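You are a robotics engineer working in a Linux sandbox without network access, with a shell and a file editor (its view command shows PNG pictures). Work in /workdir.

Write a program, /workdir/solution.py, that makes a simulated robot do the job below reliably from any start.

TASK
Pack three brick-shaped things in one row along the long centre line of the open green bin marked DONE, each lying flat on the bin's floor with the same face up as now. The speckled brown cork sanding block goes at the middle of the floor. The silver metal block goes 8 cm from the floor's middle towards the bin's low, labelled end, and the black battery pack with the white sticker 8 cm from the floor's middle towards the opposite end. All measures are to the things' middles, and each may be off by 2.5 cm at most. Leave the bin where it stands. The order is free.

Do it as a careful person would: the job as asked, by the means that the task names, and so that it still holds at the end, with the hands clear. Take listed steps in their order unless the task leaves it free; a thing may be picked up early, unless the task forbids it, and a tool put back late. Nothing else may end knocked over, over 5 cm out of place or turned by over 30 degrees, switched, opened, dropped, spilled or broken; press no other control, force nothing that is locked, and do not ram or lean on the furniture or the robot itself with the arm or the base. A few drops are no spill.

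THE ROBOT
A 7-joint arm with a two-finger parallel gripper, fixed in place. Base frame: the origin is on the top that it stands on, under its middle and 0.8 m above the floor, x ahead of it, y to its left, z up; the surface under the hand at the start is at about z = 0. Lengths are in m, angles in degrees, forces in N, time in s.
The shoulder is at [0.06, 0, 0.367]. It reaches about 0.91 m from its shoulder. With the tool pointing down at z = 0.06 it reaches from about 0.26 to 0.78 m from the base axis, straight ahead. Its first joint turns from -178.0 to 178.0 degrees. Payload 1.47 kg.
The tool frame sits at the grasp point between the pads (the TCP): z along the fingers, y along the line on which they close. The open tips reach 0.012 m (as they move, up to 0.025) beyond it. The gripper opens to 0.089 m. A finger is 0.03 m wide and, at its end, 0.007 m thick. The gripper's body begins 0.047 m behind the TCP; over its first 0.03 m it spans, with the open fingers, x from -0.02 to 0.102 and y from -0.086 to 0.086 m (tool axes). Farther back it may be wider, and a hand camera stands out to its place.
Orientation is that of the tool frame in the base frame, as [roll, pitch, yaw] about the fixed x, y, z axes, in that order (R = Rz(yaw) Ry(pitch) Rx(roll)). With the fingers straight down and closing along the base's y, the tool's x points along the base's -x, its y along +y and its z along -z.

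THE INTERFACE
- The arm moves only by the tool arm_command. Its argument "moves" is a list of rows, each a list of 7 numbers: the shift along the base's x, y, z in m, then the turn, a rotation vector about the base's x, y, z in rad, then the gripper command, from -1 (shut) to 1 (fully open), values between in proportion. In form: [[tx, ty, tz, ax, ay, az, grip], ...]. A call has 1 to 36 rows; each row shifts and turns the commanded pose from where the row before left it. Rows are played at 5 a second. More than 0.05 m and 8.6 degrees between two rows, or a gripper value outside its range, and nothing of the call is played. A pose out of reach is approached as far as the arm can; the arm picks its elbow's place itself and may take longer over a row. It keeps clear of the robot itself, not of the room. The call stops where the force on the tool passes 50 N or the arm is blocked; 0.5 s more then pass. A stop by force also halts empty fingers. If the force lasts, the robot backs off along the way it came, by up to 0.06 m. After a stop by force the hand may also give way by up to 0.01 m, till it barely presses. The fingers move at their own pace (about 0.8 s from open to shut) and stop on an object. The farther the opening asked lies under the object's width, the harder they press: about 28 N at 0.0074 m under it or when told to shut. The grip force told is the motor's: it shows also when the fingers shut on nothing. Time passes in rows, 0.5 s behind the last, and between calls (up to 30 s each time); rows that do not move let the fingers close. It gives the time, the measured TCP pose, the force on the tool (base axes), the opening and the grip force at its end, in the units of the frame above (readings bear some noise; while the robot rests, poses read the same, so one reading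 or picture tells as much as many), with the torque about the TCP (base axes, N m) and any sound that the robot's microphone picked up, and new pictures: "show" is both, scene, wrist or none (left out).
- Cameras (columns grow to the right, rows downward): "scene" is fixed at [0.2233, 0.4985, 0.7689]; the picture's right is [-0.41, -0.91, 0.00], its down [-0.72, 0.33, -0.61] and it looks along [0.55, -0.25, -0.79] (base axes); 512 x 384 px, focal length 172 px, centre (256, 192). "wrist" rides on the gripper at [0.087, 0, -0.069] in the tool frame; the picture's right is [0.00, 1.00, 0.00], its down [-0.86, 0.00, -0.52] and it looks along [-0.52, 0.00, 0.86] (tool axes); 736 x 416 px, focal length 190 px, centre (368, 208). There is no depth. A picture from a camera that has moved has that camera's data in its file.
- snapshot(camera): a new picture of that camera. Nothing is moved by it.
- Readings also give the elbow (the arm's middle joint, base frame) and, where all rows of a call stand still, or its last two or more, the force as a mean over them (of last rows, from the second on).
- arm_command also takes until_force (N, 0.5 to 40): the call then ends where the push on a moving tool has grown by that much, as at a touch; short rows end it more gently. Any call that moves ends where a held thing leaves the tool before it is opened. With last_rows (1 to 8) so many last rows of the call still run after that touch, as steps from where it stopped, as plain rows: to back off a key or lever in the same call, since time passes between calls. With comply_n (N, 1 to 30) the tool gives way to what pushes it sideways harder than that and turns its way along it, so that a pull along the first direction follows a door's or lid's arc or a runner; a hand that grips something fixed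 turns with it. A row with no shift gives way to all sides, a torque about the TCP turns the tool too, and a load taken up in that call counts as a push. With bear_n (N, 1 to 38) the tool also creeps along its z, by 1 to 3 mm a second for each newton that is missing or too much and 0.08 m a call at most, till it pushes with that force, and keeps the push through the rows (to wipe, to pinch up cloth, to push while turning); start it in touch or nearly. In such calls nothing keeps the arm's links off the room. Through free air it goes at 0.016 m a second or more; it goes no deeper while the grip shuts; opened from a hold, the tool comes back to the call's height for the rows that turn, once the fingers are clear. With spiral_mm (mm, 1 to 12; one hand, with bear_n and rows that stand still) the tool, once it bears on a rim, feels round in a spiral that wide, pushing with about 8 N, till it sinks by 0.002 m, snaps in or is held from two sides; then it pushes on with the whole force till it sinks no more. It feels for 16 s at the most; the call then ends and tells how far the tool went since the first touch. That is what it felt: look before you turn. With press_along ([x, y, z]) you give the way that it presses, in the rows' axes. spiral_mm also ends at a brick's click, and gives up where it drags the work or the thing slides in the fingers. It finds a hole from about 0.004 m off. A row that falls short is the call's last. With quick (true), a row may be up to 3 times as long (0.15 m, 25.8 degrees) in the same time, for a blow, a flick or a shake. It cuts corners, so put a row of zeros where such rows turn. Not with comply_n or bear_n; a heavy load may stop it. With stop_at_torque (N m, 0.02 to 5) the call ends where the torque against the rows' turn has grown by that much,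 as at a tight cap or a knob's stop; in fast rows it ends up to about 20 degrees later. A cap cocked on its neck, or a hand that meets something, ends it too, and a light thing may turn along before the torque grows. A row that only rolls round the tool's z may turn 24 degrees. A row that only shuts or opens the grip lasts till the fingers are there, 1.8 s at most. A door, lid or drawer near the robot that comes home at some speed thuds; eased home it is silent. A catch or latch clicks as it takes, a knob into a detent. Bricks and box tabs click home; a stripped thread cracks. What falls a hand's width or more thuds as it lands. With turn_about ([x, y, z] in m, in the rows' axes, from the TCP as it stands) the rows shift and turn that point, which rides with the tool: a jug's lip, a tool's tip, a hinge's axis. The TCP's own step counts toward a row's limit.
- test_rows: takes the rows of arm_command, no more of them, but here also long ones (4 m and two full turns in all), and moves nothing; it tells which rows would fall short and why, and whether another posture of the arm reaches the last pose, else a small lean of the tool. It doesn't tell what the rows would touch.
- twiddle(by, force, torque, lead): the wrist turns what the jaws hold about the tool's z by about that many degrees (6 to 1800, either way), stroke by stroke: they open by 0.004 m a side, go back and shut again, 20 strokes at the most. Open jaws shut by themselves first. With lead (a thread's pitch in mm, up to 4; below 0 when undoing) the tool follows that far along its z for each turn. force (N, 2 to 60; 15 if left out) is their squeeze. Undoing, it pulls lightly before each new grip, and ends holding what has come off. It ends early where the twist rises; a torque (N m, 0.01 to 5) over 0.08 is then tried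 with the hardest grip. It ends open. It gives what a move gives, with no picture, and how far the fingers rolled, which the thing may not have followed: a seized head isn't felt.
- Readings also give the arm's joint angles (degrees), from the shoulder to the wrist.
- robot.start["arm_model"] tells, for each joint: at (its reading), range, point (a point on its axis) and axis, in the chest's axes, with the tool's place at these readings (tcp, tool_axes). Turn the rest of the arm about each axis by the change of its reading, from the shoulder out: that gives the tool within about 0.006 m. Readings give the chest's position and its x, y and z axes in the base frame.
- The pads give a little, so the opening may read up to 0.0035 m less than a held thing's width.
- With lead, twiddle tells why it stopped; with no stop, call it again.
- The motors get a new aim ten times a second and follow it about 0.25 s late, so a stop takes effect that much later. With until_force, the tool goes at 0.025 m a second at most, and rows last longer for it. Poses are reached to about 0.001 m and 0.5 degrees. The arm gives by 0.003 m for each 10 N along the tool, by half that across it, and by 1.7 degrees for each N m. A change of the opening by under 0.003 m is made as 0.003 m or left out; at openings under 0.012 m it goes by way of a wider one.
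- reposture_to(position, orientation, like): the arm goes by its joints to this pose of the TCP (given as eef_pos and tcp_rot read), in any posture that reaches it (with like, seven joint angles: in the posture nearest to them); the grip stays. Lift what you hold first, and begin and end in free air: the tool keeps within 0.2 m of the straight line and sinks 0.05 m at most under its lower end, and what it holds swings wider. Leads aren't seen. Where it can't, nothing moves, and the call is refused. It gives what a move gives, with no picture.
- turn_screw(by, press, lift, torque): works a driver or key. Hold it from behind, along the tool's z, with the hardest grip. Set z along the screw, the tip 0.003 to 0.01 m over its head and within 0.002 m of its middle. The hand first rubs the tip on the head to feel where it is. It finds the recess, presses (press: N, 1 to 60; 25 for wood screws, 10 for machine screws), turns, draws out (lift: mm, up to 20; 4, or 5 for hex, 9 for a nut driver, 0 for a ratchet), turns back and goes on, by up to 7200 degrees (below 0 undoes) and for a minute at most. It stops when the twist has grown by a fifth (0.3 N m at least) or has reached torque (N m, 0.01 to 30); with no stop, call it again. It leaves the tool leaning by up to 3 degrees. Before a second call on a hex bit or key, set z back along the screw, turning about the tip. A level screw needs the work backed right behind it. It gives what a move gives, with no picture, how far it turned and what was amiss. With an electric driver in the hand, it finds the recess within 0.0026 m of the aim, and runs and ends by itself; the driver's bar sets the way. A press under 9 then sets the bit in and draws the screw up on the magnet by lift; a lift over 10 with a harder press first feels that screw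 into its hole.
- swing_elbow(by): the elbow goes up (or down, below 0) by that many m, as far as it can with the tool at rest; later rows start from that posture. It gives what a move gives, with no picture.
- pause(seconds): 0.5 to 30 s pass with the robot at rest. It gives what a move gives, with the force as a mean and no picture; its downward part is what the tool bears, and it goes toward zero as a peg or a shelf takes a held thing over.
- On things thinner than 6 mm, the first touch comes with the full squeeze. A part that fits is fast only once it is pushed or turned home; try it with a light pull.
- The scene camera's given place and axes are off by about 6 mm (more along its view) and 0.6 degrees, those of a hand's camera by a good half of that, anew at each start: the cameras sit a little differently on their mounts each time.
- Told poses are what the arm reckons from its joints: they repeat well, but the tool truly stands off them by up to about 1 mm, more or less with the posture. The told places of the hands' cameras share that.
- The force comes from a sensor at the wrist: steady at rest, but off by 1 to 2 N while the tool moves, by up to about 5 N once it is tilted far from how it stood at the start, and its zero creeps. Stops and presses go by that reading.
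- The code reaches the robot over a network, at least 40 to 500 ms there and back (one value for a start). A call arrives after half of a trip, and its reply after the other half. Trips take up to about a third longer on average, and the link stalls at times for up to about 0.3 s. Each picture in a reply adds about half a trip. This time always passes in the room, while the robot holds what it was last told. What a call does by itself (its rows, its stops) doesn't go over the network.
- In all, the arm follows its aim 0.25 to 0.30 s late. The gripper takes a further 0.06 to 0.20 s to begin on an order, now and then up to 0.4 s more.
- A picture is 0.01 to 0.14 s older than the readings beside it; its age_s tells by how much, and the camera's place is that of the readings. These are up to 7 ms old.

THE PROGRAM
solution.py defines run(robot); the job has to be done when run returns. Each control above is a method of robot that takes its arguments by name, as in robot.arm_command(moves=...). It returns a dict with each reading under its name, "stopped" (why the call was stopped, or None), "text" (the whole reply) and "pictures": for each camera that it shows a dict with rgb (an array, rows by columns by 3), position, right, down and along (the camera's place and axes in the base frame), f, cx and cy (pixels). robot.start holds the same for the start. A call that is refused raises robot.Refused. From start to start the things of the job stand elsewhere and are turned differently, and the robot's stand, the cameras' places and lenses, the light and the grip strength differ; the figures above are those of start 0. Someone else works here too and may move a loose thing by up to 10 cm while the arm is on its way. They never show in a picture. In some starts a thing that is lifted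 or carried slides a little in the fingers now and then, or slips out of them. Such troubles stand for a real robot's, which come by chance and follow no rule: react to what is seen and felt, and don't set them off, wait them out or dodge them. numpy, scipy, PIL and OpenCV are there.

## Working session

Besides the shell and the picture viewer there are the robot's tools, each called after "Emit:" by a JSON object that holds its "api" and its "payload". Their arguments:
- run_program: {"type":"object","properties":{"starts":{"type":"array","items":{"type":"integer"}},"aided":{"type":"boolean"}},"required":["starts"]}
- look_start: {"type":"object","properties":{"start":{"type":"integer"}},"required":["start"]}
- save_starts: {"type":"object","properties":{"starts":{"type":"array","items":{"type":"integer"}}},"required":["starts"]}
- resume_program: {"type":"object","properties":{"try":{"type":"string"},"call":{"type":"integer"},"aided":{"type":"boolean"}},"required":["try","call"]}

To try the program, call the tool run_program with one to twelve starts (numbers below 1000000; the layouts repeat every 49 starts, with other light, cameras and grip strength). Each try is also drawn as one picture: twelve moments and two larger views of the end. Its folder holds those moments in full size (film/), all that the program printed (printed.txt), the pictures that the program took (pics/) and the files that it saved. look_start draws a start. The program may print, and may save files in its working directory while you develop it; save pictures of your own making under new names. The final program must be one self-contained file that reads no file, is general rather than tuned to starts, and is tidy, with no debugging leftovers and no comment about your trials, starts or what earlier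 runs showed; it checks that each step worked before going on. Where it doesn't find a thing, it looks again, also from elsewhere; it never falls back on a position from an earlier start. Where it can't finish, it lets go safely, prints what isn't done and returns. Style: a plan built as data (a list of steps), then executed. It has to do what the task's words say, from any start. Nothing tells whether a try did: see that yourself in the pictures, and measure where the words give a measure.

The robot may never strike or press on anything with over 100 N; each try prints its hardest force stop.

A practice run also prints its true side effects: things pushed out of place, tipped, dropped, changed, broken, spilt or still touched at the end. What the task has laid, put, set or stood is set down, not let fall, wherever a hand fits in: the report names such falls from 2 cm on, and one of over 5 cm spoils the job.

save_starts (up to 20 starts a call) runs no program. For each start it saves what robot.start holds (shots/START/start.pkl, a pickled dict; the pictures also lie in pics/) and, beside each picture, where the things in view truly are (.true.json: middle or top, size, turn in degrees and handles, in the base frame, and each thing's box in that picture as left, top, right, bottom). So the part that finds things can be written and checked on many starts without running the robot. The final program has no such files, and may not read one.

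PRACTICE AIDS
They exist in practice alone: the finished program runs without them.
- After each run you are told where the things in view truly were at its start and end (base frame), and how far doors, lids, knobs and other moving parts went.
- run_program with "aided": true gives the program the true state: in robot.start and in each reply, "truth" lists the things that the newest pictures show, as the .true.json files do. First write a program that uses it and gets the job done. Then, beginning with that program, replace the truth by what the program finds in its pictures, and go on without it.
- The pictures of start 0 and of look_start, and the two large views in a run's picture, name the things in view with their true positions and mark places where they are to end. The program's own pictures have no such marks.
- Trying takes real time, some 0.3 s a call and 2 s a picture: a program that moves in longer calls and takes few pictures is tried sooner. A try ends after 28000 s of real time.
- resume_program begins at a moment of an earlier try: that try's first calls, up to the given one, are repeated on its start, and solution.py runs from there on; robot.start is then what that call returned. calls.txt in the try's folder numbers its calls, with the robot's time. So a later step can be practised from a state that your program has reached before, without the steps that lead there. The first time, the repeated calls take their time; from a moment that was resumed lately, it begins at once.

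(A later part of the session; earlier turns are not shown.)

```bash
cd /workdir && cat src/f_plans.py
```

```text
# ---------------------------------------------------------------- plans

HOVER = 0.07  # how far back along its axis the tool stops for a last look
RELEASE = 0.012  # how much wider than a thing the fingers open to let it go
CLEAR_OF_RIM = BIN_HEIGHT + 0.03
LIFT = 0.03  # how high a thing is lifted off, and from how high it is lowered by feel
NO_GATE = 4.0  # the cost of bringing a thing in over a high wall


@dataclass
class Plan:
    """A list of steps, each the name of a method of Packer and its arguments."""
    cost: float = np.inf
    steps: list = field(default_factory=list)


def cheapest(plans):
    return min([Plan(), *(plan for plan in plans if plan.cost < IMPOSSIBLE)], key=lambda plan: plan.cost)


def lowest(costs):
    return np.unravel_index(np.argmin(costs), costs.shape)


def turning(tool, tools):
    """A small cost for turning the tool from where it is."""
    return 0.1 * np.linalg.norm((tools - tool)[..., :3, :3], axis=(-2, -1))


def viewpoints(world, spot, extent, earlier=()):
    """Tool poses from which the hand camera sees a spot well and anew, with their costs."""
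    lean, sway, spin, distance = grid(range(-45, 46, 15), (-20, 0, 20), range(-135, 136, 27), (0, 0.06, 0.12, 0.2)).T
    tools = from_polar(polar_place(spot)[0], 0, 0, lean, sway, spin)
    rays = (tools @ frame(pitch=-0.7 * CAMERA_SLANT))[:, :3, 2]
    eyes = spot - rays * (0.14 + 0.75 * extent + distance)[:, None]
    tools[:, :3, 3] = eyes - tools[:, :3, :3] @ HAND_CAMERA
    around = spot + extent / 3 * grid((-1, 0, 1), (-1, 0, 1), (0,))
    hidden = np.min([box.ray_length(eyes[:, None], around - eyes[:, None]) for box in world.screens()
                     if box.distance(spot) > 0], 0) < 0.97
    costs = 8 * hidden.mean(1) + 4 * (1 + rays[:, 2]) + 5 * distance + (sway / 40) ** 2
    for tool in earlier:
        costs += 4 * np.exp(-np.sum((eyes - placed(tool, HAND_CAMERA[None])) ** 2, -1) / 0.1 ** 2)
    return tools, costs + pinch(tools[:, 2, 3], 0.07, 0.13)


@dataclass
class Grips:
    """Ways to grip a thing across one of its widths: tool poses in the thing's frame, and their costs."""
    width: float
    opening: float
    poses: np.ndarray
    costs: np.ndarray

    def only(self, index):
        return Grips(self.width, self.opening, self.poses[index], self.costs[index])

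    def best(self, extra_costs, count, prospects=0):
        order = np.argsort(self.costs + extra_costs + prospects)[:count]
        return Grips(self.width, self.opening, self.poses[order], (self.costs + extra_costs)[order])


def can_span(width):
    return width < FULL_OPENING - 0.012


def grips_on(thing, leans, rolls, offsets, heights):
    """Grips across each width that the fingers span. A lean keeps the pads flat on the thing; a roll doesn't."""
    face = FACES[face_of(thing.pose)]
    size = np.abs(face[:3, :3]) @ thing.size
    heights = sorted({*heights, max(size[2] - 0.028, heights[-1])})
    for turn, width, length in ((0, size[1], size[0]), (90, size[0], size[1])):
        if not can_span(width):
            continue
        side, lean, roll, offset, height = grid((0, 180), leans, rolls, offsets, heights).T
        poses = frame(yaw=turn + side) @ frame(offset * max(length / 2 - 0.01, 0.012), roll=roll, pitch=lean) @ TURNED_DOWN
        poses = backed(poses, tip_reach(width) - 0.006)
        spheres = hand_spheres(width)
        poses[:, 2, 3] += height + 0.004 - size[2] / 2 - placed(poses, spheres[:10, :3])[..., 2].min(1)
        points = placed(poses, spheres[:, :3])
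        depth = size[2] / 2 + 0.003 - np.sort(points[:, :10, 2].reshape(-1, 5, 2), 1)[:, :3].mean(1).max(1)
        palm = Box(np.eye(4), size).distance(points[:, FINGER_SPHERES:]) - spheres[FINGER_SPHERES:, 3]
        costs = (2 * pinch(depth, 0.005, 0.016) + 30 * np.maximum(depth - 0.028, 0) + pinch(palm.min(1), 0.004, 0.01)
                 + pinch(height, 0.002, 0.007) + (lean / 45) ** 2 + np.abs(roll) / 7 + 2 * offset ** 2)
        for opening in sorted({min(width + spare, FULL_OPENING) for spare in (0.016, 0.03)}):
            grips = Grips(width, opening, inverse(face) @ poses, costs + pinch(opening - width, 0.008, 0.028))
            yield grips.only(costs < IMPOSSIBLE)


def pushed(thing, tools, shift, count, friction=0.4):
    """The thing's poses as the shut fingers move on from each of these poses by the shift, count times."""
    spheres = hand_spheres(0)[:TIP_SPHERES]
    poses, each = np.repeat(thing.pose[None], len(tools), 0), np.arange(len(tools))
    gyration = 0.27 * np.hypot(*thing.size[:2])
    for index in range(1, count + 1):
        points = placed(inverse(poses) @ shifted(tools, index * shift), spheres[:, :3])
        nearest = np.clip(points, -thing.size / 2, thing.size / 2)
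        depths = spheres[:, 3] - np.linalg.norm(nearest - points, axis=-1)
        deepest = each, np.argmax(depths, 1)
        normal = unit((nearest - points)[deepest] * [1, 1, 0])
        tangent, lever = np.cross(UP, normal), np.cross(UP, nearest[deepest]) / gyration
        move = turned(inverse(poses), shift[:, None])[:, 0]
        sticking = move - lever * (dot(lever, move) / (1 + dot(lever, lever)))[:, None]
        slant = np.clip(dot(sticking, tangent) / np.maximum(dot(sticking, normal), 1e-9), -friction, friction)
        force = normal + tangent * slant[:, None]
        force *= (np.maximum(depths[deepest], 0) / np.maximum(1 + dot(lever, normal) * dot(lever, force), 0.5))[:, None]
        poses = poses @ frame(force[:, 0], force[:, 1], yaw=np.degrees(dot(lever, force) / gyration))
        yield poses


@dataclass
class Goals:
    """Poses at which a thing may be set down, their costs, and the poses from which it is carried to them."""
    poses: np.ndarray
    costs: np.ndarray
    gates: np.ndarray = None

    def prospects(self, grips):
        """For each grip, the least cost of a goal at which the fingers point downwards."""
        downwards = grips.poses[:, :3, 2] @ self.poses[:, 2, :3].T < -0.5
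        return np.where(downwards, self.costs, IMPOSSIBLE)


class Planner:
    """Plans the next handling of one thing."""

    def __init__(self, world, thing, tool):
        self.world, self.thing, self.tool, self.room = world, thing, tool, Room(world, without=thing)
        self.inside = world.in_bin(place_of(thing.pose))

    @cached_property
    def slots(self):
        """The thing at its place in the bin; from outside it comes in over the low end."""
        thing = self.thing
        x, y, yaw = grid((0, -0.006, 0.006, -0.011, 0.011), (0, -0.009, 0.009), range(0, 360, 90)).T
        poses = self.world.bin.pose @ frame(thing.slot + x, y, BIN_FLOOR + thing.size[2] / 2, yaw=yaw)
        along_row = thing.size[(yaw // 90 % 2).astype(int)]
        costs = (np.hypot(x, y) / 0.012) ** 2 + np.minimum(pinch(0.085 - along_row, 0, 0.02), 3)
        costs += self.room.load_strain(thing, poses) + np.abs(y) * 30 + IMPOSSIBLE * (np.hypot(x, y) > 0.012)
        gates = self.world.bin.pose @ frame(-(BIN_LENGTH + along_row) / 2 - 0.035, 0, 0.04 + thing.size[2] / 2, yaw=yaw)
        free = costs < IMPOSSIBLE
        return Goals(poses[free], costs[free], None if self.inside else gates[free])

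    def turns_left(self, poses):
        """How often the thing has to be set down on another face till it lies the right way up."""
        on_side = 1 if can_span(self.thing.size[0]) else 2
        return np.array([0, 2, on_side, on_side, 1, 1])[face_of(poses)]

    def asides(self, origin):
        """The thing on free mat near this pose, on each of its faces."""
        steps = np.arange(-6, 7) * 0.05
        spots = place_of(origin) * [1, 1, 0] + grid(steps, steps, (0,))
        room = np.minimum.reduce([self.room.gap(spots[:, None] + 0.03 * UP, 0), chart_value(self.world.bench.inside, spots),
                                  chart_value(self.world.bench.clutter_gap, spots)])
        costs = (pinch(room, 0.06, 0.16) + IMPOSSIBLE * self.world.in_bin(spots) + np.linalg.norm(spots - place_of(origin), axis=1)
                 + ((polar_place(spots)[1] - 0.48) / 0.2) ** 2)
        poses = np.vstack([resting_poses(self.thing, spot, np.arange(0, 360, 30) + yaw_of(origin))
                           for spot in spots[np.argsort(costs)[:2]]])
        return Goals(poses, 10 * self.turns_left(poses) + self.room.load_strain(self.thing, poses, 0.04))

    def gate_costs(self, grip_poses, gates, width):
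        return self.room.strain(gates @ grip_poses, width, 0.03) + self.room.load_strain(self.thing, gates, 0.03)

    def setting_costs(self, grips, goals):
        """For each grip and goal, the cost of lowering the thing there and letting go."""
        tools, prospects = goals.poses @ grips.poses[:, None], goals.prospects(grips)
        strains = np.zeros(tools.shape[:2])
        for height in (0, 0.025, 0.05, CLEAR_OF_RIM):
            left = np.maximum(strains, prospects) < IMPOSSIBLE
            strains[left] = np.maximum(strains[left], self.room.strain(shifted(tools[left], height * UP), grips.width + RELEASE))
        if goals.gates is not None:
            gates, same = np.unique(goals.gates, axis=0, return_inverse=True)
            strains += np.minimum(self.gate_costs(grips.poses[:, None], gates, grips.width), NO_GATE)[:, same.ravel()]
        return strains + prospects

    def taking_costs(self, grips, poses, lifted, backs=(0, 0.02, 0.045, HOVER)):
        """For each pose of the thing and each grip, the cost of reaching in and, if so asked, lifting it out."""
        tools = backed(poses[..., None, :, :] @ grips.poses, backs)
        costs = self.room.strain(tools, grips.opening).max(-1)
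        if lifted:
            costs += self.room.load_strain(self.thing, tools @ inverse(grips.poses)[:, None], 0.005, -0.005).max(-1)
        return costs

    def reach_in(self, grips, index):
        tool = self.thing.pose @ grips.poses[index]
        return [("travel", backed(tool, HOVER), grips.opening, tool), ("confirm", self.thing), ("advance", tool),
                ("grip", self.thing, grips.width)]

    def pick(self, goals):
        """Lifts the thing in a grip in which it can also be set down at one of the goals."""
        plans = []
        for grips in grips_on(self.thing, (0, -10, 10, -20, 20, -35, 35, -45, 45, -55, 55), (-7, 0, 7), (-0.5, 0, 0.5), (0.004, 0.008)):
            costs = self.taking_costs(grips, self.thing.pose, True) + turning(self.tool, self.thing.pose @ grips.poses)
            grips = grips.best(costs, 80, goals.prospects(grips).min(1, initial=IMPOSSIBLE))
            costs = grips.costs + self.setting_costs(grips, goals).min(1, initial=IMPOSSIBLE)
            plans.append(Plan(costs.min(), self.reach_in(grips, np.argmin(costs)) + [("lift", self.thing)]))
        return cheapest(plans)

    def deliver(self, grip, width, goals, landmark=None):
        """Carries the held thing to the best of the goals and sets it down there."""
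        costs = self.setting_costs(Grips(width, width, grip[None], np.zeros(1)), goals)[0]
        if costs.min(initial=IMPOSSIBLE) >= IMPOSSIBLE:
            return Plan()
        index = np.argmin(costs + turning(self.tool, goals.poses @ grip))
        tool = goals.poses[index] @ grip
        steps = [("confirm", landmark), ("travel", shifted(tool, LIFT * UP), None, tool), ("lower", goals.poses[index]),
                 ("let_go", width + RELEASE)]
        if goals.gates is not None and self.gate_costs(grip, goals.gates[index], width) < NO_GATE:
            steps.insert(0, ("travel", goals.gates[index] @ grip))
        return Plan(costs[index], steps)

    @cached_property
    def later_grips(self):
        """Grips to judge a place by: those that serve for the bin, and leaning ones that serve for a drag."""
        sets = []
        for grips in grips_on(self.thing, (-20, 0, 20), (0,), (0,), (0.007,)):
            if grips.opening >= min(grips.width + 0.02, FULL_OPENING):
                sets.append(grips.best(np.minimum(self.setting_costs(grips, self.slots).min(1), 14), 6))
        grips = list(grips_on(self.thing, (-50, -25, 25, 50), (0,), (-0.8, 0.8), (0.005,)))[1]
        return sets + [grips.best(10, 16)]

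    def awkwardness(self, poses):
        """What it would cost to pack the thing from these poses; finite even where that can't be done yet."""
        costs = np.min([(self.taking_costs(grips, poses, True, (0, HOVER)) + grips.costs).min(-1)
                        for grips in self.later_grips], 0)
        costs = np.where(costs < IMPOSSIBLE, np.minimum(costs, 25), 25 + 4 * np.log1p(np.maximum(costs - IMPOSSIBLE, 0)))
        return costs + self.room.load_strain(self.thing, poses, 0.03, 0)

    def drag(self):
        """Grips the thing where that is possible and draws it over the mat to a better place."""
        thing, share = self.thing, np.linspace(0, 1, 7)
        heading, distance, turn = grid(np.radians(range(0, 360, 30)), (0.04, 0.09, 0.15), (-60, -30, 0, 30, 60)).T[..., None]
        ways = shifted(thing.pose @ frame(yaw=turn * share), (distance * share)[..., None] * np.stack(
            [np.cos(heading), np.sin(heading), 0 * heading], -1))
        costs = (self.room.load_strain(thing, ways[:, 1:], 0.012, 0).max(1) + self.awkwardness(ways[:, -1])
                 + 5 * distance[:, 0] + np.abs(turn[:, 0]) / 120)
        ways, costs = ways[np.argsort(costs)[:70]], np.sort(costs)[:70]
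        plans = []
        for grips in grips_on(thing, range(-60, 61, 10), (-15, -8, 0, 8, 15), (-0.95, -0.5, 0, 0.5, 0.95), (0.003, 0.007)):
            grips = grips.best(self.taking_costs(grips, thing.pose, False), 14)
            if grips.costs[0] >= IMPOSSIBLE:
                continue
            tools = ways[:, None] @ grips.poses[:, None]
            totals = costs[:, None] + grips.costs / 2 + np.maximum(
                self.room.strain(tools[:, :, 1:], grips.width).max(-1),
                self.room.strain(backed(tools[:, :, -1], (0, 0.03, HOVER)), grips.width + RELEASE).max(-1)) / 2
            totals[totals > IMPOSSIBLE / 2 - 1] = np.inf
            way, index = lowest(totals)
            path = [*shifted(tools[way, index], 0.002 * UP), tools[way, index, -1]]
            plans.append(Plan(totals.min() + 3, self.reach_in(grips, index) + [
                ("slide", path, thing, ways[way, -1]), ("let_go", grips.width + RELEASE)]))
        return cheapest(plans)

    def push_starts(self):
        """Poses of the shut fingers beside the thing, each with the direction into its nearest side."""
        thing, spheres = self.thing, hand_spheres(0)
        side, along, gap, height, lean, spin = grid(range(4), (-0.8, -0.4, 0, 0.4, 0.8), (0.015, 0.023, 0.034), (0.005, 0.014),
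                                                    (-45, -25, 0, 25, 38, 50), (-90, 0, 90)).T
        depth, breadth = thing.size[side.astype(int) % 2] / 2, thing.size[1 - side.astype(int) % 2] / 2
        beside = thing.pose @ frame(yaw=90 * side) @ frame(depth + gap, along * breadth)
        tools = from_polar(polar_place(place_of(thing.pose))[0], 0, 0, lean, 0, spin)
        tools[:, :3, 3] = place_of(beside)
        tools = backed(tools, tip_reach(0) - 0.003)
        tools[:, 2, 3] += height + 0.004 - placed(tools, spheres[:10, :3])[..., 2].min(1)
        costs = self.room.strain(backed(tools, (0, HOVER)), 0).max(-1) + (lean / 60) ** 2
        points = placed(backed(tools, (0, 0.015, 0.03)), spheres[:, :3])
        costs += pinch((thing.boxes()[0].distance(points) - spheres[:, 3]).min((1, 2)), 0.003, 0.007)
        keep = (costs < IMPOSSIBLE) & (height < thing.size[2] - 0.012)
        return tools[keep], yaw_of(beside[keep]) + 180, costs[keep]

    def push(self):
        """Nudges the thing with the shut fingers, where no grip reaches it."""
        tools, inward, costs = self.push_starts()
        if not len(tools):
            return Plan()
        index, slant = grid(range(len(tools)), (-50, -25, 0, 25, 50)).T
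        tools, costs, stride = tools[index.astype(int)], costs[index.astype(int)], 0.0025
        shift = stride * frame(yaw=inward[index.astype(int)] + slant)[:, :3, 0]
        plans, in_the_way = [], np.zeros(len(tools))
        for count, poses in enumerate(pushed(self.thing, tools, shift, 48), 1):
            if count % 8:
                continue
            ends = shifted(tools, count * shift)
            in_the_way = np.maximum(in_the_way, self.room.strain(backed(ends, (0, HOVER)), 0).max(-1)
                                    + self.room.load_strain(self.thing, poses, 0.012, 0))
            free = np.flatnonzero(in_the_way < IMPOSSIBLE)
            if not len(free):
                break
            outcomes = np.round(np.c_[poses[free, :2, 3] / 0.01, yaw_of(poses[free]) / 10])
            _, first, same = np.unique(outcomes, axis=0, return_index=True, return_inverse=True)
            totals = (costs + in_the_way)[free] / 2 + self.awkwardness(poses[free[first]])[same.ravel()]
            best = free[np.argmin(totals)]
            plans.append(Plan(totals.min() + 5 + 10 * count * stride, [
                ("travel", backed(tools[best], HOVER), 0.0, tools[best]), ("confirm", self.thing), ("advance", tools[best]),
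                ("slide", [ends[best], shifted(ends[best], -2 * shift[best])], self.thing, poses[best]), ("back_out",)]))
        return cheapest(plans)

    def next_handling(self):
        """A pick for the bin if there is an easy one; else the best way to a pose that allows one."""
        plans, turns_left = [self.pick(self.slots)], self.turns_left(self.thing.pose)
        if not plans[0].steps and (self.inside or turns_left):
            asides = self.asides(self.thing.pose)
            asides.costs[self.turns_left(asides.poses) >= turns_left + self.inside] = IMPOSSIBLE
            plans.append(self.pick(asides))
        movable = len(self.slots.poses) and self.thing.pose[2, 2] > 0.99
        for plan, good_enough in ((self.drag, 10), (self.push, 18)):
            if movable and cheapest(plans).cost > (IMPOSSIBLE if self.inside else good_enough):
                plans.append(plan())
        return cheapest(plans)
```

```bash
cd /workdir && cat src/g_run.py src/z_dev.py tp.py dv.py
```

```text
# ---------------------------------------------------------------- doing it

ALLOWED_ERROR, AIMED_ERROR = 0.025, 0.017
MAX_ROWS, MAX_HANDLINGS = 36, 30


class Setback(Exception):
    """A step didn't work out, so the handling has to be planned anew."""


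class NotFound(Exception):
    """The search for a thing has come to nothing."""


class Arm:
    """Moves the tool through poses and keeps the latest readings."""

    def __init__(self, robot):
        self.robot, self.opening = robot, FULL_OPENING
        self.take(robot.start)

    def take(self, reply):
        self.tool = frame(*reply["eef_pos"], *reply["tcp_rot"])
        self.width, self.joints = reply["gripper_width"], np.array(reply["joint angles"])
        return reply["stopped"]

    def rows(self, poses, stride, degrees):
        rows, grip = [], float(np.clip(2 * self.opening / FULL_OPENING - 1, -1, 1))
        for last, pose in zip([self.tool, *poses], poses):
            shift, turn = place_of(pose) - place_of(last), Rotation.from_matrix((pose @ inverse(last))[:3, :3])
            count = 1 + int(max(np.linalg.norm(shift) / stride, np.degrees(turn.magnitude()) / degrees))
            rows += [[*(shift / count).tolist(), *(turn.as_rotvec() / count).tolist(), grip]] * count
        return rows

    def reaches(self, poses):
        kept = np.unique(np.linspace(0, len(poses) - 1, MAX_ROWS).round().astype(int))
        return "fall short" not in self.robot.test_rows(moves=self.rows([poses[i] for i in kept], 4, 180))["text"]

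    def move(self, poses, stride=0.04, **options):
        """Moves through the poses; returns why the arm stopped early, if it did."""
        rows = self.rows(poses, stride, 8)
        for first in range(0, len(rows), MAX_ROWS):
            stopped = self.take(self.robot.arm_command(moves=rows[first:first + MAX_ROWS], **options))
            if stopped:
                return stopped

    def swing(self, tool):
        """Goes by the joints to this pose, with the elbow up."""
        angles = Rotation.from_matrix(tool[:3, :3]).as_euler("xyz", degrees=True)
        return self.take(self.robot.reposture_to(position=place_of(tool).tolist(), orientation=angles.tolist(),
                                                 like=posture(tool)[0].tolist()))

    def open_to(self, opening):
        if abs(opening - self.opening) > 1e-4:
            self.opening = opening
            self.move([self.tool])

    def off_posture(self, degrees):
        return np.abs(self.joints - posture(self.tool)[0])[:3].max() > degrees

    def off_pose(self, tool):
        return np.linalg.norm((self.tool - tool)[:3] * [0.05, 0.05, 0.05, 1]) > 0.005

    def picture(self, camera):
        return self.robot.snapshot(camera=camera)["pictures"][camera]


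class Packer:
    """Carries out the steps; each one checks its own outcome and raises Setback if that is wrong."""

    def __init__(self, robot):
        self.robot, self.arm, self.world = robot, Arm(robot), World()
        self.held = self.grip_pose = self.grip_width = self.origin = None
        self.way_out = None  # direction and height by which the hand leaves a tight place
        self.correction = np.eye(4)  # what the last look changed about the running plan's poses
        self.mount_errors = []

    def carry_out(self, steps):
        try:
            for action, *arguments in steps:
                getattr(self, action)(*arguments)
        finally:
            self.correction = np.eye(4)

    # looking

    def hand_view(self, picture):
        view = View(picture, (self.arm.tool, self.arm.width))
        if len(self.mount_errors) < 7 and self.held is None:
            self.mount_errors.append(mount_error(view))
        view.correct(np.median(self.mount_errors, 0))
        return view

    def observe(self):
        self.check_grip(self.arm.take(self.robot.pause(seconds=0.5)))
        view = self.hand_view(self.arm.picture("wrist"))
        if self.held:
            self.check_hold(view)
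        self.world.update(view, self.held)
        return view

    def survey(self):
        pictures = self.robot.start["pictures"]
        self.world.update(View(pictures["scene"]))
        self.world.update(self.hand_view(pictures["wrist"]))

    def look_at(self, spot, extent, earlier):
        """Takes a view of the spot, from elsewhere than the earlier tool poses; None if there is no way to one."""
        arm, room = self.arm, Room(self.world)
        for _ in range(4):
            tools, costs = viewpoints(self.world, spot, extent, earlier)
            costs += room.strain(tools, FULL_OPENING, 0.05) + turning(arm.tool, tools)
            swings = costs + room.swing_strain(arm.joints, posture(tools)[0], arm.opening)
            by_joints = arm.off_posture(20) and swings.min() < costs.min() + 5
            if costs.min() >= IMPOSSIBLE:
                break
            earlier.append(tools[np.argmin(swings if by_joints else costs)])
            try:
                if by_joints:
                    self.swing(earlier[-1])
                self.travel(earlier[-1], FULL_OPENING)
                return self.observe()
            except Setback as setback:
                print(f"Going for a look: {setback}.")

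    def examine(self, thing, earlier):
        """Looks at the thing from near, and from several sides if it may have tumbled."""
        views, thing.doubt, thing.support = [], max(thing.doubt, 2 * CONFIRMED), 0
        for _ in range(4 if thing.disturbed else 1):
            view = self.look_at(place_of(thing.pose), thing.size[0], earlier)
            views += [view] if view else []
            if thing.disturbed and len(views) > 1:
                self.world.seek_tumbled(thing, views[-3:])
                if thing.doubt <= CONFIRMED:
                    return

    def locate(self, thing):
        """Finds the thing's pose anew; if it isn't where it was, searches the bench for it."""
        world, earlier = self.world, []
        world.bench.searched[:] = False
        for _ in range(16):
            if thing.pose is None:
                world.update(View(self.arm.picture("scene")))
            if thing.pose is None:
                spot = world.next_to_search(thing, place_of(self.arm.tool))
                if spot is None:
                    break
                self.look_at(spot, 0.3, earlier)
            else:
                spot = place_of(thing.pose)
                self.examine(thing, earlier)
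                if thing.doubt <= CONFIRMED:
                    return
            if thing.support == 0:
                world.bench.searched |= np.linalg.norm(CHART - spot[:2], axis=-1) < 0.06
                if thing.pose is not None:
                    world.forget(thing)
        raise NotFound(f"the {thing.name} wasn't found")

    def confirm(self, thing):
        """A last look before the hand goes in; small changes correct the plan, large ones end it."""
        grip, before = self.grip_pose, thing and thing.pose
        self.observe()
        if self.grip_pose is not grip:
            raise Setback(f"the {self.held.name} has slid in the fingers")
        if thing is not None:
            corners = CORNERS * thing.size
            if thing.doubt > CONFIRMED or np.abs(placed(thing.pose, corners) - placed(before, corners)).max() > 0.007:
                raise Setback(f"the {thing.name} isn't where it was")
            self.correction = thing.pose @ inverse(before)

    def check_hold(self, view):
        """Finds how the held thing sits between the fingers."""
        thing, tool = self.held, self.arm.tool
        thing.pose = tool @ inverse(self.grip_pose)
        freedoms = np.kron(np.eye(2), tool[:3, :3].T)[[0, 2, 4]]  # the ways in which it can slide on the pads
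        fitter = Fitter(thing, [view], place_of(thing.pose), [], freedoms)
        sunk, swung = grid((0, 0.012), (0, -20, 20)).T
        fit = fitter.refined(tool @ frame(z=sunk, pitch=swung) @ inverse(self.grip_pose), 0.003)[0]
        if fit.support > max(SURE, fitter.judged(thing.pose[None])[0].support + 0.1) and mismatch(thing, fit.pose, thing.pose) > 0.005:
            thing.pose, self.grip_pose = fit.pose, inverse(fit.pose) @ tool

    def check_grip(self, stopped):
        if self.held and (self.arm.width < self.grip_width - 0.007 or "left the tool" in str(stopped)):
            thing, self.held = self.held, None
            pose = self.arm.tool @ inverse(self.grip_pose)
            thing.pose = frame(*self.world.resting_at(thing, place_of(pose)), yaw=yaw_of(pose))
            thing.doubt, thing.support, thing.disturbed = 0.05, 0, True
            self.way_out = self.way_out or (UP, max(self.arm.tool[2, 3], CLEAR_OF_RIM))
            raise Setback(f"the {thing.name} slipped out of the fingers")

    # moving

    def arrive(self, stopped, tool):
        self.check_grip(stopped)
        if stopped or self.arm.off_pose(tool):
            self.world.failed.append(tool)
            raise Setback(stopped or "the arm fell short")

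    def swing(self, goal):
        try:
            self.arrive(self.arm.swing(goal), goal)
        except self.robot.Refused as refusal:
            self.arrive(str(refusal), goal)

    def travel(self, goal, opening=None, beyond=None):
        """Goes through free air to the goal, provided that the arm also reaches the pose beyond it."""
        arm, room = self.arm, Room(self.world, without=self.held)
        goal, beyond = self.correction @ goal, self.correction @ (goal if beyond is None else beyond)
        opening = arm.opening if opening is None else opening
        route = room.route(arm.tool, goal, max(opening, arm.width), self.held, self.grip_pose)
        if route is None or not arm.reaches([*route, beyond]):
            if self.held is None and room.swing_strain(arm.joints, posture(goal)[0], max(opening, arm.width)) < IMPOSSIBLE:
                self.swing(goal)
            route = [goal, goal]
            if arm.off_pose(goal) or not arm.reaches([goal, beyond]):
                self.arrive("there is no way to that pose", beyond)
        arm.opening = opening
        self.arrive(arm.move(route[1:]), goal)

    def advance(self, tool):
        tool = self.correction @ tool
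        self.way_out = (-tool[:3, 2], self.arm.tool[2, 3])
        self.arrive(self.arm.move([backed(tool, HOVER)]) or self.arm.move([tool], until_force=5), tool)

    def grip(self, thing, width):
        self.grip_width = width
        self.arm.open_to(width - 0.015)
        if not -0.006 < self.arm.width - width < 0.008:
            thing.disturbed = True
            raise Setback(f"the fingers didn't close squarely on the {thing.name}")

    def lift(self, thing):
        self.held, self.origin, self.grip_pose = thing, thing.pose, inverse(thing.pose) @ self.arm.tool
        thing.set_down, direction = False, self.way_out[0]
        goal = shifted(self.arm.tool, direction * LIFT / direction[2])
        self.arrive(self.arm.move([goal], 0.015), goal)
        thing.pose, self.way_out = self.arm.tool @ inverse(self.grip_pose), None

    def slide(self, path, thing, outcome):
        path = self.correction @ np.array(path)
        thing.pose, thing.doubt, thing.disturbed = self.correction @ outcome, 0.05, True
        self.arrive(self.arm.move(path, until_force=14), path[-1])

    def lower(self, pose):
        """Lowers the held thing to this pose till it is felt to rest."""
        pose = self.correction @ pose
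        tool = pose @ self.grip_pose
        self.way_out = (UP, self.arm.tool[2, 3])
        stopped = self.arm.move([shifted(tool, -0.012 * UP)], 0.003, until_force=3)
        self.check_grip(stopped)
        if not stopped or self.arm.tool[2, 3] > tool[2, 3] + 0.014:
            self.world.failed.append(tool)
            raise Setback(f"the {self.held.name} didn't come to rest where it should")
        thing, self.held, self.way_out = self.held, None, (UP, tool[2, 3] + CLEAR_OF_RIM)
        thing.pose, thing.set_down, thing.disturbed = pose, True, face_of(pose) > 0

    def let_go(self, opening):
        self.arm.open_to(min(opening, FULL_OPENING))
        self.back_out()

    def back_out(self):
        (direction, height), self.way_out = self.way_out, None
        goal = shifted(self.arm.tool, direction * max(height - self.arm.tool[2, 3], 0) / direction[2])
        self.arrive(self.arm.move([goal], 0.015), goal)

    def recover(self):
        """Gets the hand out of a tight place after a setback."""
        if self.way_out is not None:
            if self.held is None and 0 < self.arm.opening < self.arm.width - 0.002:
                self.arm.open_to(min(self.arm.width + RELEASE, FULL_OPENING))
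            self.back_out()
        if self.held:
            self.held.pose = self.arm.tool @ inverse(self.grip_pose)

    def put_down_here(self):
        """The last resort for a held thing: straight down till it rests, then let go."""
        thing, height = self.held, self.arm.tool[2, 3]
        self.check_grip(self.arm.move([shifted(self.arm.tool, -height * UP)], 0.004, until_force=3))
        self.held, self.way_out = None, (UP, max(height, CLEAR_OF_RIM))
        thing.pose, thing.doubt, thing.disturbed = self.arm.tool @ inverse(self.grip_pose), 0.05, True
        self.let_go(self.grip_width + RELEASE)

    # the job

    def is_packed(self, thing, error=AIMED_ERROR):
        return thing.set_down and thing is not self.held and self.world.slot_error(thing) < error

    def next_plan(self, thing):
        world = self.world
        if self.held:
            planner, hold = Planner(world, self.held, self.arm.tool), (self.grip_pose, self.grip_width)
            plan = planner.deliver(*hold, planner.slots, world.bin) if world.bin.doubt <= CONFIRMED else Plan()
            plan = plan if plan.steps else planner.deliver(*hold, planner.asides(self.origin))
            return plan if plan.steps else Plan(0, [("put_down_here",)])
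        if world.bin.doubt > CONFIRMED:
            self.locate(world.bin)
        self.locate(thing)
        if self.is_packed(thing) or world.bin.doubt > CONFIRMED:
            return Plan(0)
        return Planner(world, thing, self.arm.tool).next_handling()

    def pack(self, thing):
        """Plans and carries out handlings till the thing is seen in its place, or nothing more can be tried."""
        for attempt in range(MAX_HANDLINGS + 3):
            try:
                self.recover()
                if attempt >= MAX_HANDLINGS and self.held is None:
                    return
                plan = Plan(0, [("put_down_here",)]) if attempt > MAX_HANDLINGS else self.next_plan(thing)
                if self.is_packed(thing) or plan.cost == np.inf:
                    return
                self.carry_out(plan.steps)
            except (Setback, self.robot.Refused) as setback:
                print(f"Packing the {thing.name}: {setback}; planning anew.")
            except NotFound as missing:
                print(f"Packing the {thing.name}: {missing}.")
                return

    def inspect(self):
        """A look at the whole bin from above."""
        if self.world.bin.pose is not None:
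            self.look_at(place_of(self.world.bin.pose), BIN_LENGTH, [])

    def put_right(self):
        """Packs whatever the inspection didn't show in its place."""
        left = [thing for thing in self.world.bricks if not self.is_packed(thing)]
        self.carry_out([("pack", thing) for thing in left] + [("inspect",)] * bool(left))

    def report(self):
        undone = [thing.name for thing in self.world.bricks if not self.is_packed(thing, ALLOWED_ERROR)]
        print("Not done: " + ", ".join(f"the {name} isn't in its place" for name in undone) + "." if undone
              else "All three things lie in their places in the bin.")


def run(robot):
    packer = Packer(robot)
    battery, cork, silver = packer.world.bricks
    packer.carry_out([("survey",), ("inspect",), ("pack", battery), ("pack", cork), ("pack", silver),
                      ("inspect",), ("put_right",), ("put_right",), ("report",)])


# ======== DEV LOGGING (not part of the final program) ========
import time as _time
np.set_printoptions(suppress=True, precision=3, linewidth=200)
_NAMES = {'cork sanding block': ('sanding block', 0), 'silver block': ('hinge block', 0), 'battery pack': ('battery pack', 90), 'bin': ('parts bin', 90)}
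_S = {'truth': {}, 't': 0, 'n': 0}
_VERBOSE = VERBOSE_FLAG
import builtins as _b
def print(*a, **k):
    with open('log.txt', 'a') as f: _b.print(*a, file=f)
    if str(a[0]).startswith(('Not done', 'CRASH')): _b.print(*a)
_run = run
def run(robot):
    import traceback
    try: _run(robot)
    except Exception:
        print(traceback.format_exc()); print('CRASH', traceback.format_exc()[-200:])


def _wrap_method(cls, name, before=None, after=None):
    old = getattr(cls, name)
    def new(self, *a, **k):
        if before: before(self, *a, **k)
        r = old(self, *a, **k)
        if after: after(self, r, *a, **k)
        return r
    setattr(cls, name, new)


def _pic(self, camera):
    r = self.robot.snapshot(camera=camera)
    _S['truth'] = {t['name']: t for t in r.get('truth', [])}
    _S['n'] += 1
    import json
    with open('views.jsonl', 'a') as f: f.write(json.dumps({'n': _S['n'], 'cam': camera, 'tool': self.tool.tolist(), 'w': self.width, 'truth': _S['truth'], 'pos': list(map(float, r['pictures'][camera]['position'])), 'held': bool(self.opening < self.width - 0.003)}) + '\n')
    return r['pictures'][camera]
Arm.picture = _pic


def _take(self, r, reply):
    _S['t'] = reply['time_s']; _S['reply'] = reply
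    if reply['stopped']: print('      stop:', reply['stopped'][:70], reply['eef_pos'], 'F', reply['force'], 'w', reply['gripper_width'])
_wrap_method(Arm, 'take', after=_take)


def _upd(self, r, view, held=None):
    o = '    pic%d %s' % (_S['n'], 'W' if view.hand else 'S')
    for th in self.things:
        n, dy = _NAMES[th.name]
        if th.pose is None: o += ' | %s --' % th.name[:3]; continue
        o += ' | %s d%.0f s%.2f' % (th.name[:3], min(th.doubt * 1000, 99), th.support)
        if n in _S['truth']:
            T = _S['truth'][n]; e = (place_of(th.pose) - T['centre']) * 1000
            o += ' e(%.0f,%.0f%s)%.0f' % (e[0], e[1], '' if th.is_bin else ',%.0f' % e[2], wrap(yaw_of(th.pose) - T['yaw'] - dy, 360 if th.is_bin else 180))
            if T['tilt'] > 1: o += ' TILT%.0f' % T['tilt']
        elif not _S['truth']: o += ' (%.3f,%.3f)' % tuple(place_of(th.pose)[:2])
    if _VERBOSE: print(o)
_wrap_method(World, 'update', after=_upd)
_wrap_method(Packer, 'travel', after=lambda s, r, g, *a: _VERBOSE and print('  t%.0f at' % _S['t'], np.round(to_polar(g), 2), 'dq', np.round(s.arm.joints - posture(s.arm.tool)[0]), 'mount', np.round(s.mount_error * 1000, 1)))
_wrap_method(Packer, 'grip', after=lambda s, r, th, w: _VERBOSE and print('  grip w %.4f of %.3f' % (s.arm.width, w), _S['reply']['finger_force'], 'F', _S['reply']['force']))
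_wrap_method(Packer, 'next_plan', after=lambda s, p, th: print('t%.0f PLAN' % _S['t'], th.name[:6], '%.1f' % p.cost, {'lift': 'pick', 'let_go': 'deliver' if s.held else 'drag', 'back_out': 'push'}[p.steps[-1][0]] if p.steps else 'err %.4f' % s.world.slot_error(th), np.round(to_polar(p.steps[2][1]), 2) if p.steps else ''))
_wrap_method(Arm, 'reaches', after=lambda s, r, poses: r or print('      test_rows:', s.robot.test_rows(moves=s.rows([poses[i] for i in np.unique(np.linspace(0, len(poses) - 1, MAX_ROWS).round().astype(int))], 4, 180))['text'][:300], len(poses)))
# offline planner test with true poses
exec(open('dv.py').read())
def world(s):
    d=load(s);T=truth(s);W=World()
    tool=frame(*d['eef_pos'],*d['tcp_rot'])
    for v in(View(d['pictures']['scene']),View(d['pictures']['wrist'],(tool,d['gripper_width']))): W.update(v)
    for th in W.things:
        n,dy=names[th.name]
        if th.is_bin and n not in T: T[n]={'centre':T['riveted parts bin']['top'],'yaw':T['riveted parts bin']['yaw']}
        if n in T: th.pose=frame(*T[n]['centre'][:2],0 if th.is_bin else th.size[2]/2,yaw=T[n]['yaw']+dy);th.doubt=.003
        else: th.pose=None
    W.bench.note_clutter(W.boxes())
    return W,tool
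def desc(W,th,r,grip):
    if r is None: return 'None'
    h=r@inverse(grip);return '%d z%.2f'%(len(r),placed(h,CORNERS*th.size)[...,2].min(-1).max())
def solve(W,th,tool,s):
    for k in range(6):
        t0=time.time();P=Planner(W,th,tool);p=P.next_handling()
        if not p.steps: print(s,th.name,'NO PLAN');return
        kind=p.steps[-1][0];t=p.steps[2][1]
        o='%2d %-3s %-4s %4.1f R%.2f %s %.1fs'%(s,th.name[:3],{'lift':'pick','let_go':'drag','back_out':'push'}[kind],p.cost,polar_place(place_of(th.pose))[1],np.round(to_polar(t)[[3,4,5]]),time.time()-t0)
        if kind=='lift':
            grip=inverse(th.pose)@t;w=p.steps[3][2];t0=time.time();q=P.deliver(grip,w,P.slots)
            if not q.steps: q=P.deliver(grip,w,P.asides(th.pose));o+=' ASIDE'
            at=shifted(t,-t[:3,2]*LIFT/-t[2,2]);rs=[]
            for st in q.steps:
                if st[0]=='travel': rs.append(P.room.route(at,st[1],w,th,grip));at=st[1]
            th.pose=q.steps[-2][1];rel=inverse(W.bin.pose)@th.pose
            print(o,'w',w,np.round(rel[:2,3]*1000),round(yaw_of(rel)),'face',face_of(th.pose),'c%.1f'%q.cost,'GATE' if len(rs)>1 else 'over',[desc(W,th,r,grip) for r in rs],'%.1fs'%(time.time()-t0))
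            if 'ASIDE' not in o: return
            continue
        new=[x for x in p.steps if x[0]=='slide'][0][3];print(o,'move',np.round(place_of(new)-place_of(th.pose),3)[:2],round(wrap(yaw_of(new)-yaw_of(th.pose))));th.pose=new
if __name__=='__main__':
  for s in map(int,sys.argv[1:]):
    W,tool=world(s)
    for th in W.bricks:
        if th.pose is None or W.bin.pose is None: print(s,th.name,'unknown');continue
        solve(W,th,tool,s)
# dev: load the program's code and run pictures
import sys,time,glob,json,re
from common import load,truth,pic
exec(''.join(open(f'src/{n}.py').read() for n in('a_head','b_vision','c_room','d_motion','e_world','f_plans')))
np.set_printoptions(suppress=True,precision=3,linewidth=200)
names={'cork sanding block':('sanding block',0),'silver block':('hinge block',0),'battery pack':('battery pack',90),'bin':('parts bin',90)}
def wrist_files(run): return sorted((f[:-4] for f in glob.glob(f'runs/{run}/pics/*_wrist.png')),key=lambda f:int(f.split('/')[-1].split('_')[0]))
def tool_of(c):
    y=c['right'];a=np.radians(31.15);z=c['along']*np.cos(a)-c['down']*np.sin(a);x=np.cross(y,z)
    t=np.eye(4);t[:3,:3]=np.stack([x,y,z],1);t[:3,3]=c['position']-t[:3,:3]@[.0866,0,-.0685];return t
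def wview(f,w=.089,m=(0,0,0)):
    c=pic(f);v=View(c,(tool_of(c),w));v.correct(np.array(m)/1000);v.rgb=c['rgb'];return v
def overlay(v,th,pose,col=(255,0,255),im=None,k=2):
    if im is None: im=cv2.resize(v.rgb[:,:,::-1],None,fx=k,fy=k,interpolation=cv2.INTER_CUBIC)
    for o in th.outlines:
        P=placed(pose,o.points);e=v.eye-P
        c=(dot(turned(pose,o.first),e)>0)!=(dot(turned(pose,o.second),e)>0)
        for p in v.project(P[c]): cv2.circle(im,tuple(((p+.5)*k*16-8).astype(int)),24,col,-1,cv2.LINE_AA,4)
    return im
def views_of(run):
    fs=sorted((f[:-4] for f in glob.glob(f'runs/{run}/pics/*.png') if '/000_' not in f),key=lambda f:int(f.split('/')[-1].split('_')[0]))
    L=[json.loads(l) for l in open(f'runs/{run}/views.jsonl')]
    for f,d in zip(fs,L):
        assert f.endswith(d['cam']),(f,d['n'])
        d['f']=f;d['tool']=np.array(d['tool'])
    return [d for d in L if 'f' in d]
def view_of(d,m=(0,0,0)):
    c=pic(d['f']);v=View(c,(d['tool'],d['w']) if d['cam']=='wrist' else None);v.rgb=c['rgb']
    if v.hand: v.correct(np.array(m))
    return v
def true_pose(d,th):
    n,dy=names[th.name];T=d['truth'].get(n)
    if T is None or T['tilt']>2: return None
    return frame(*T['centre'][:2],0 if th.is_bin else T['centre'][2],yaw=T['yaw']+dy)
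```

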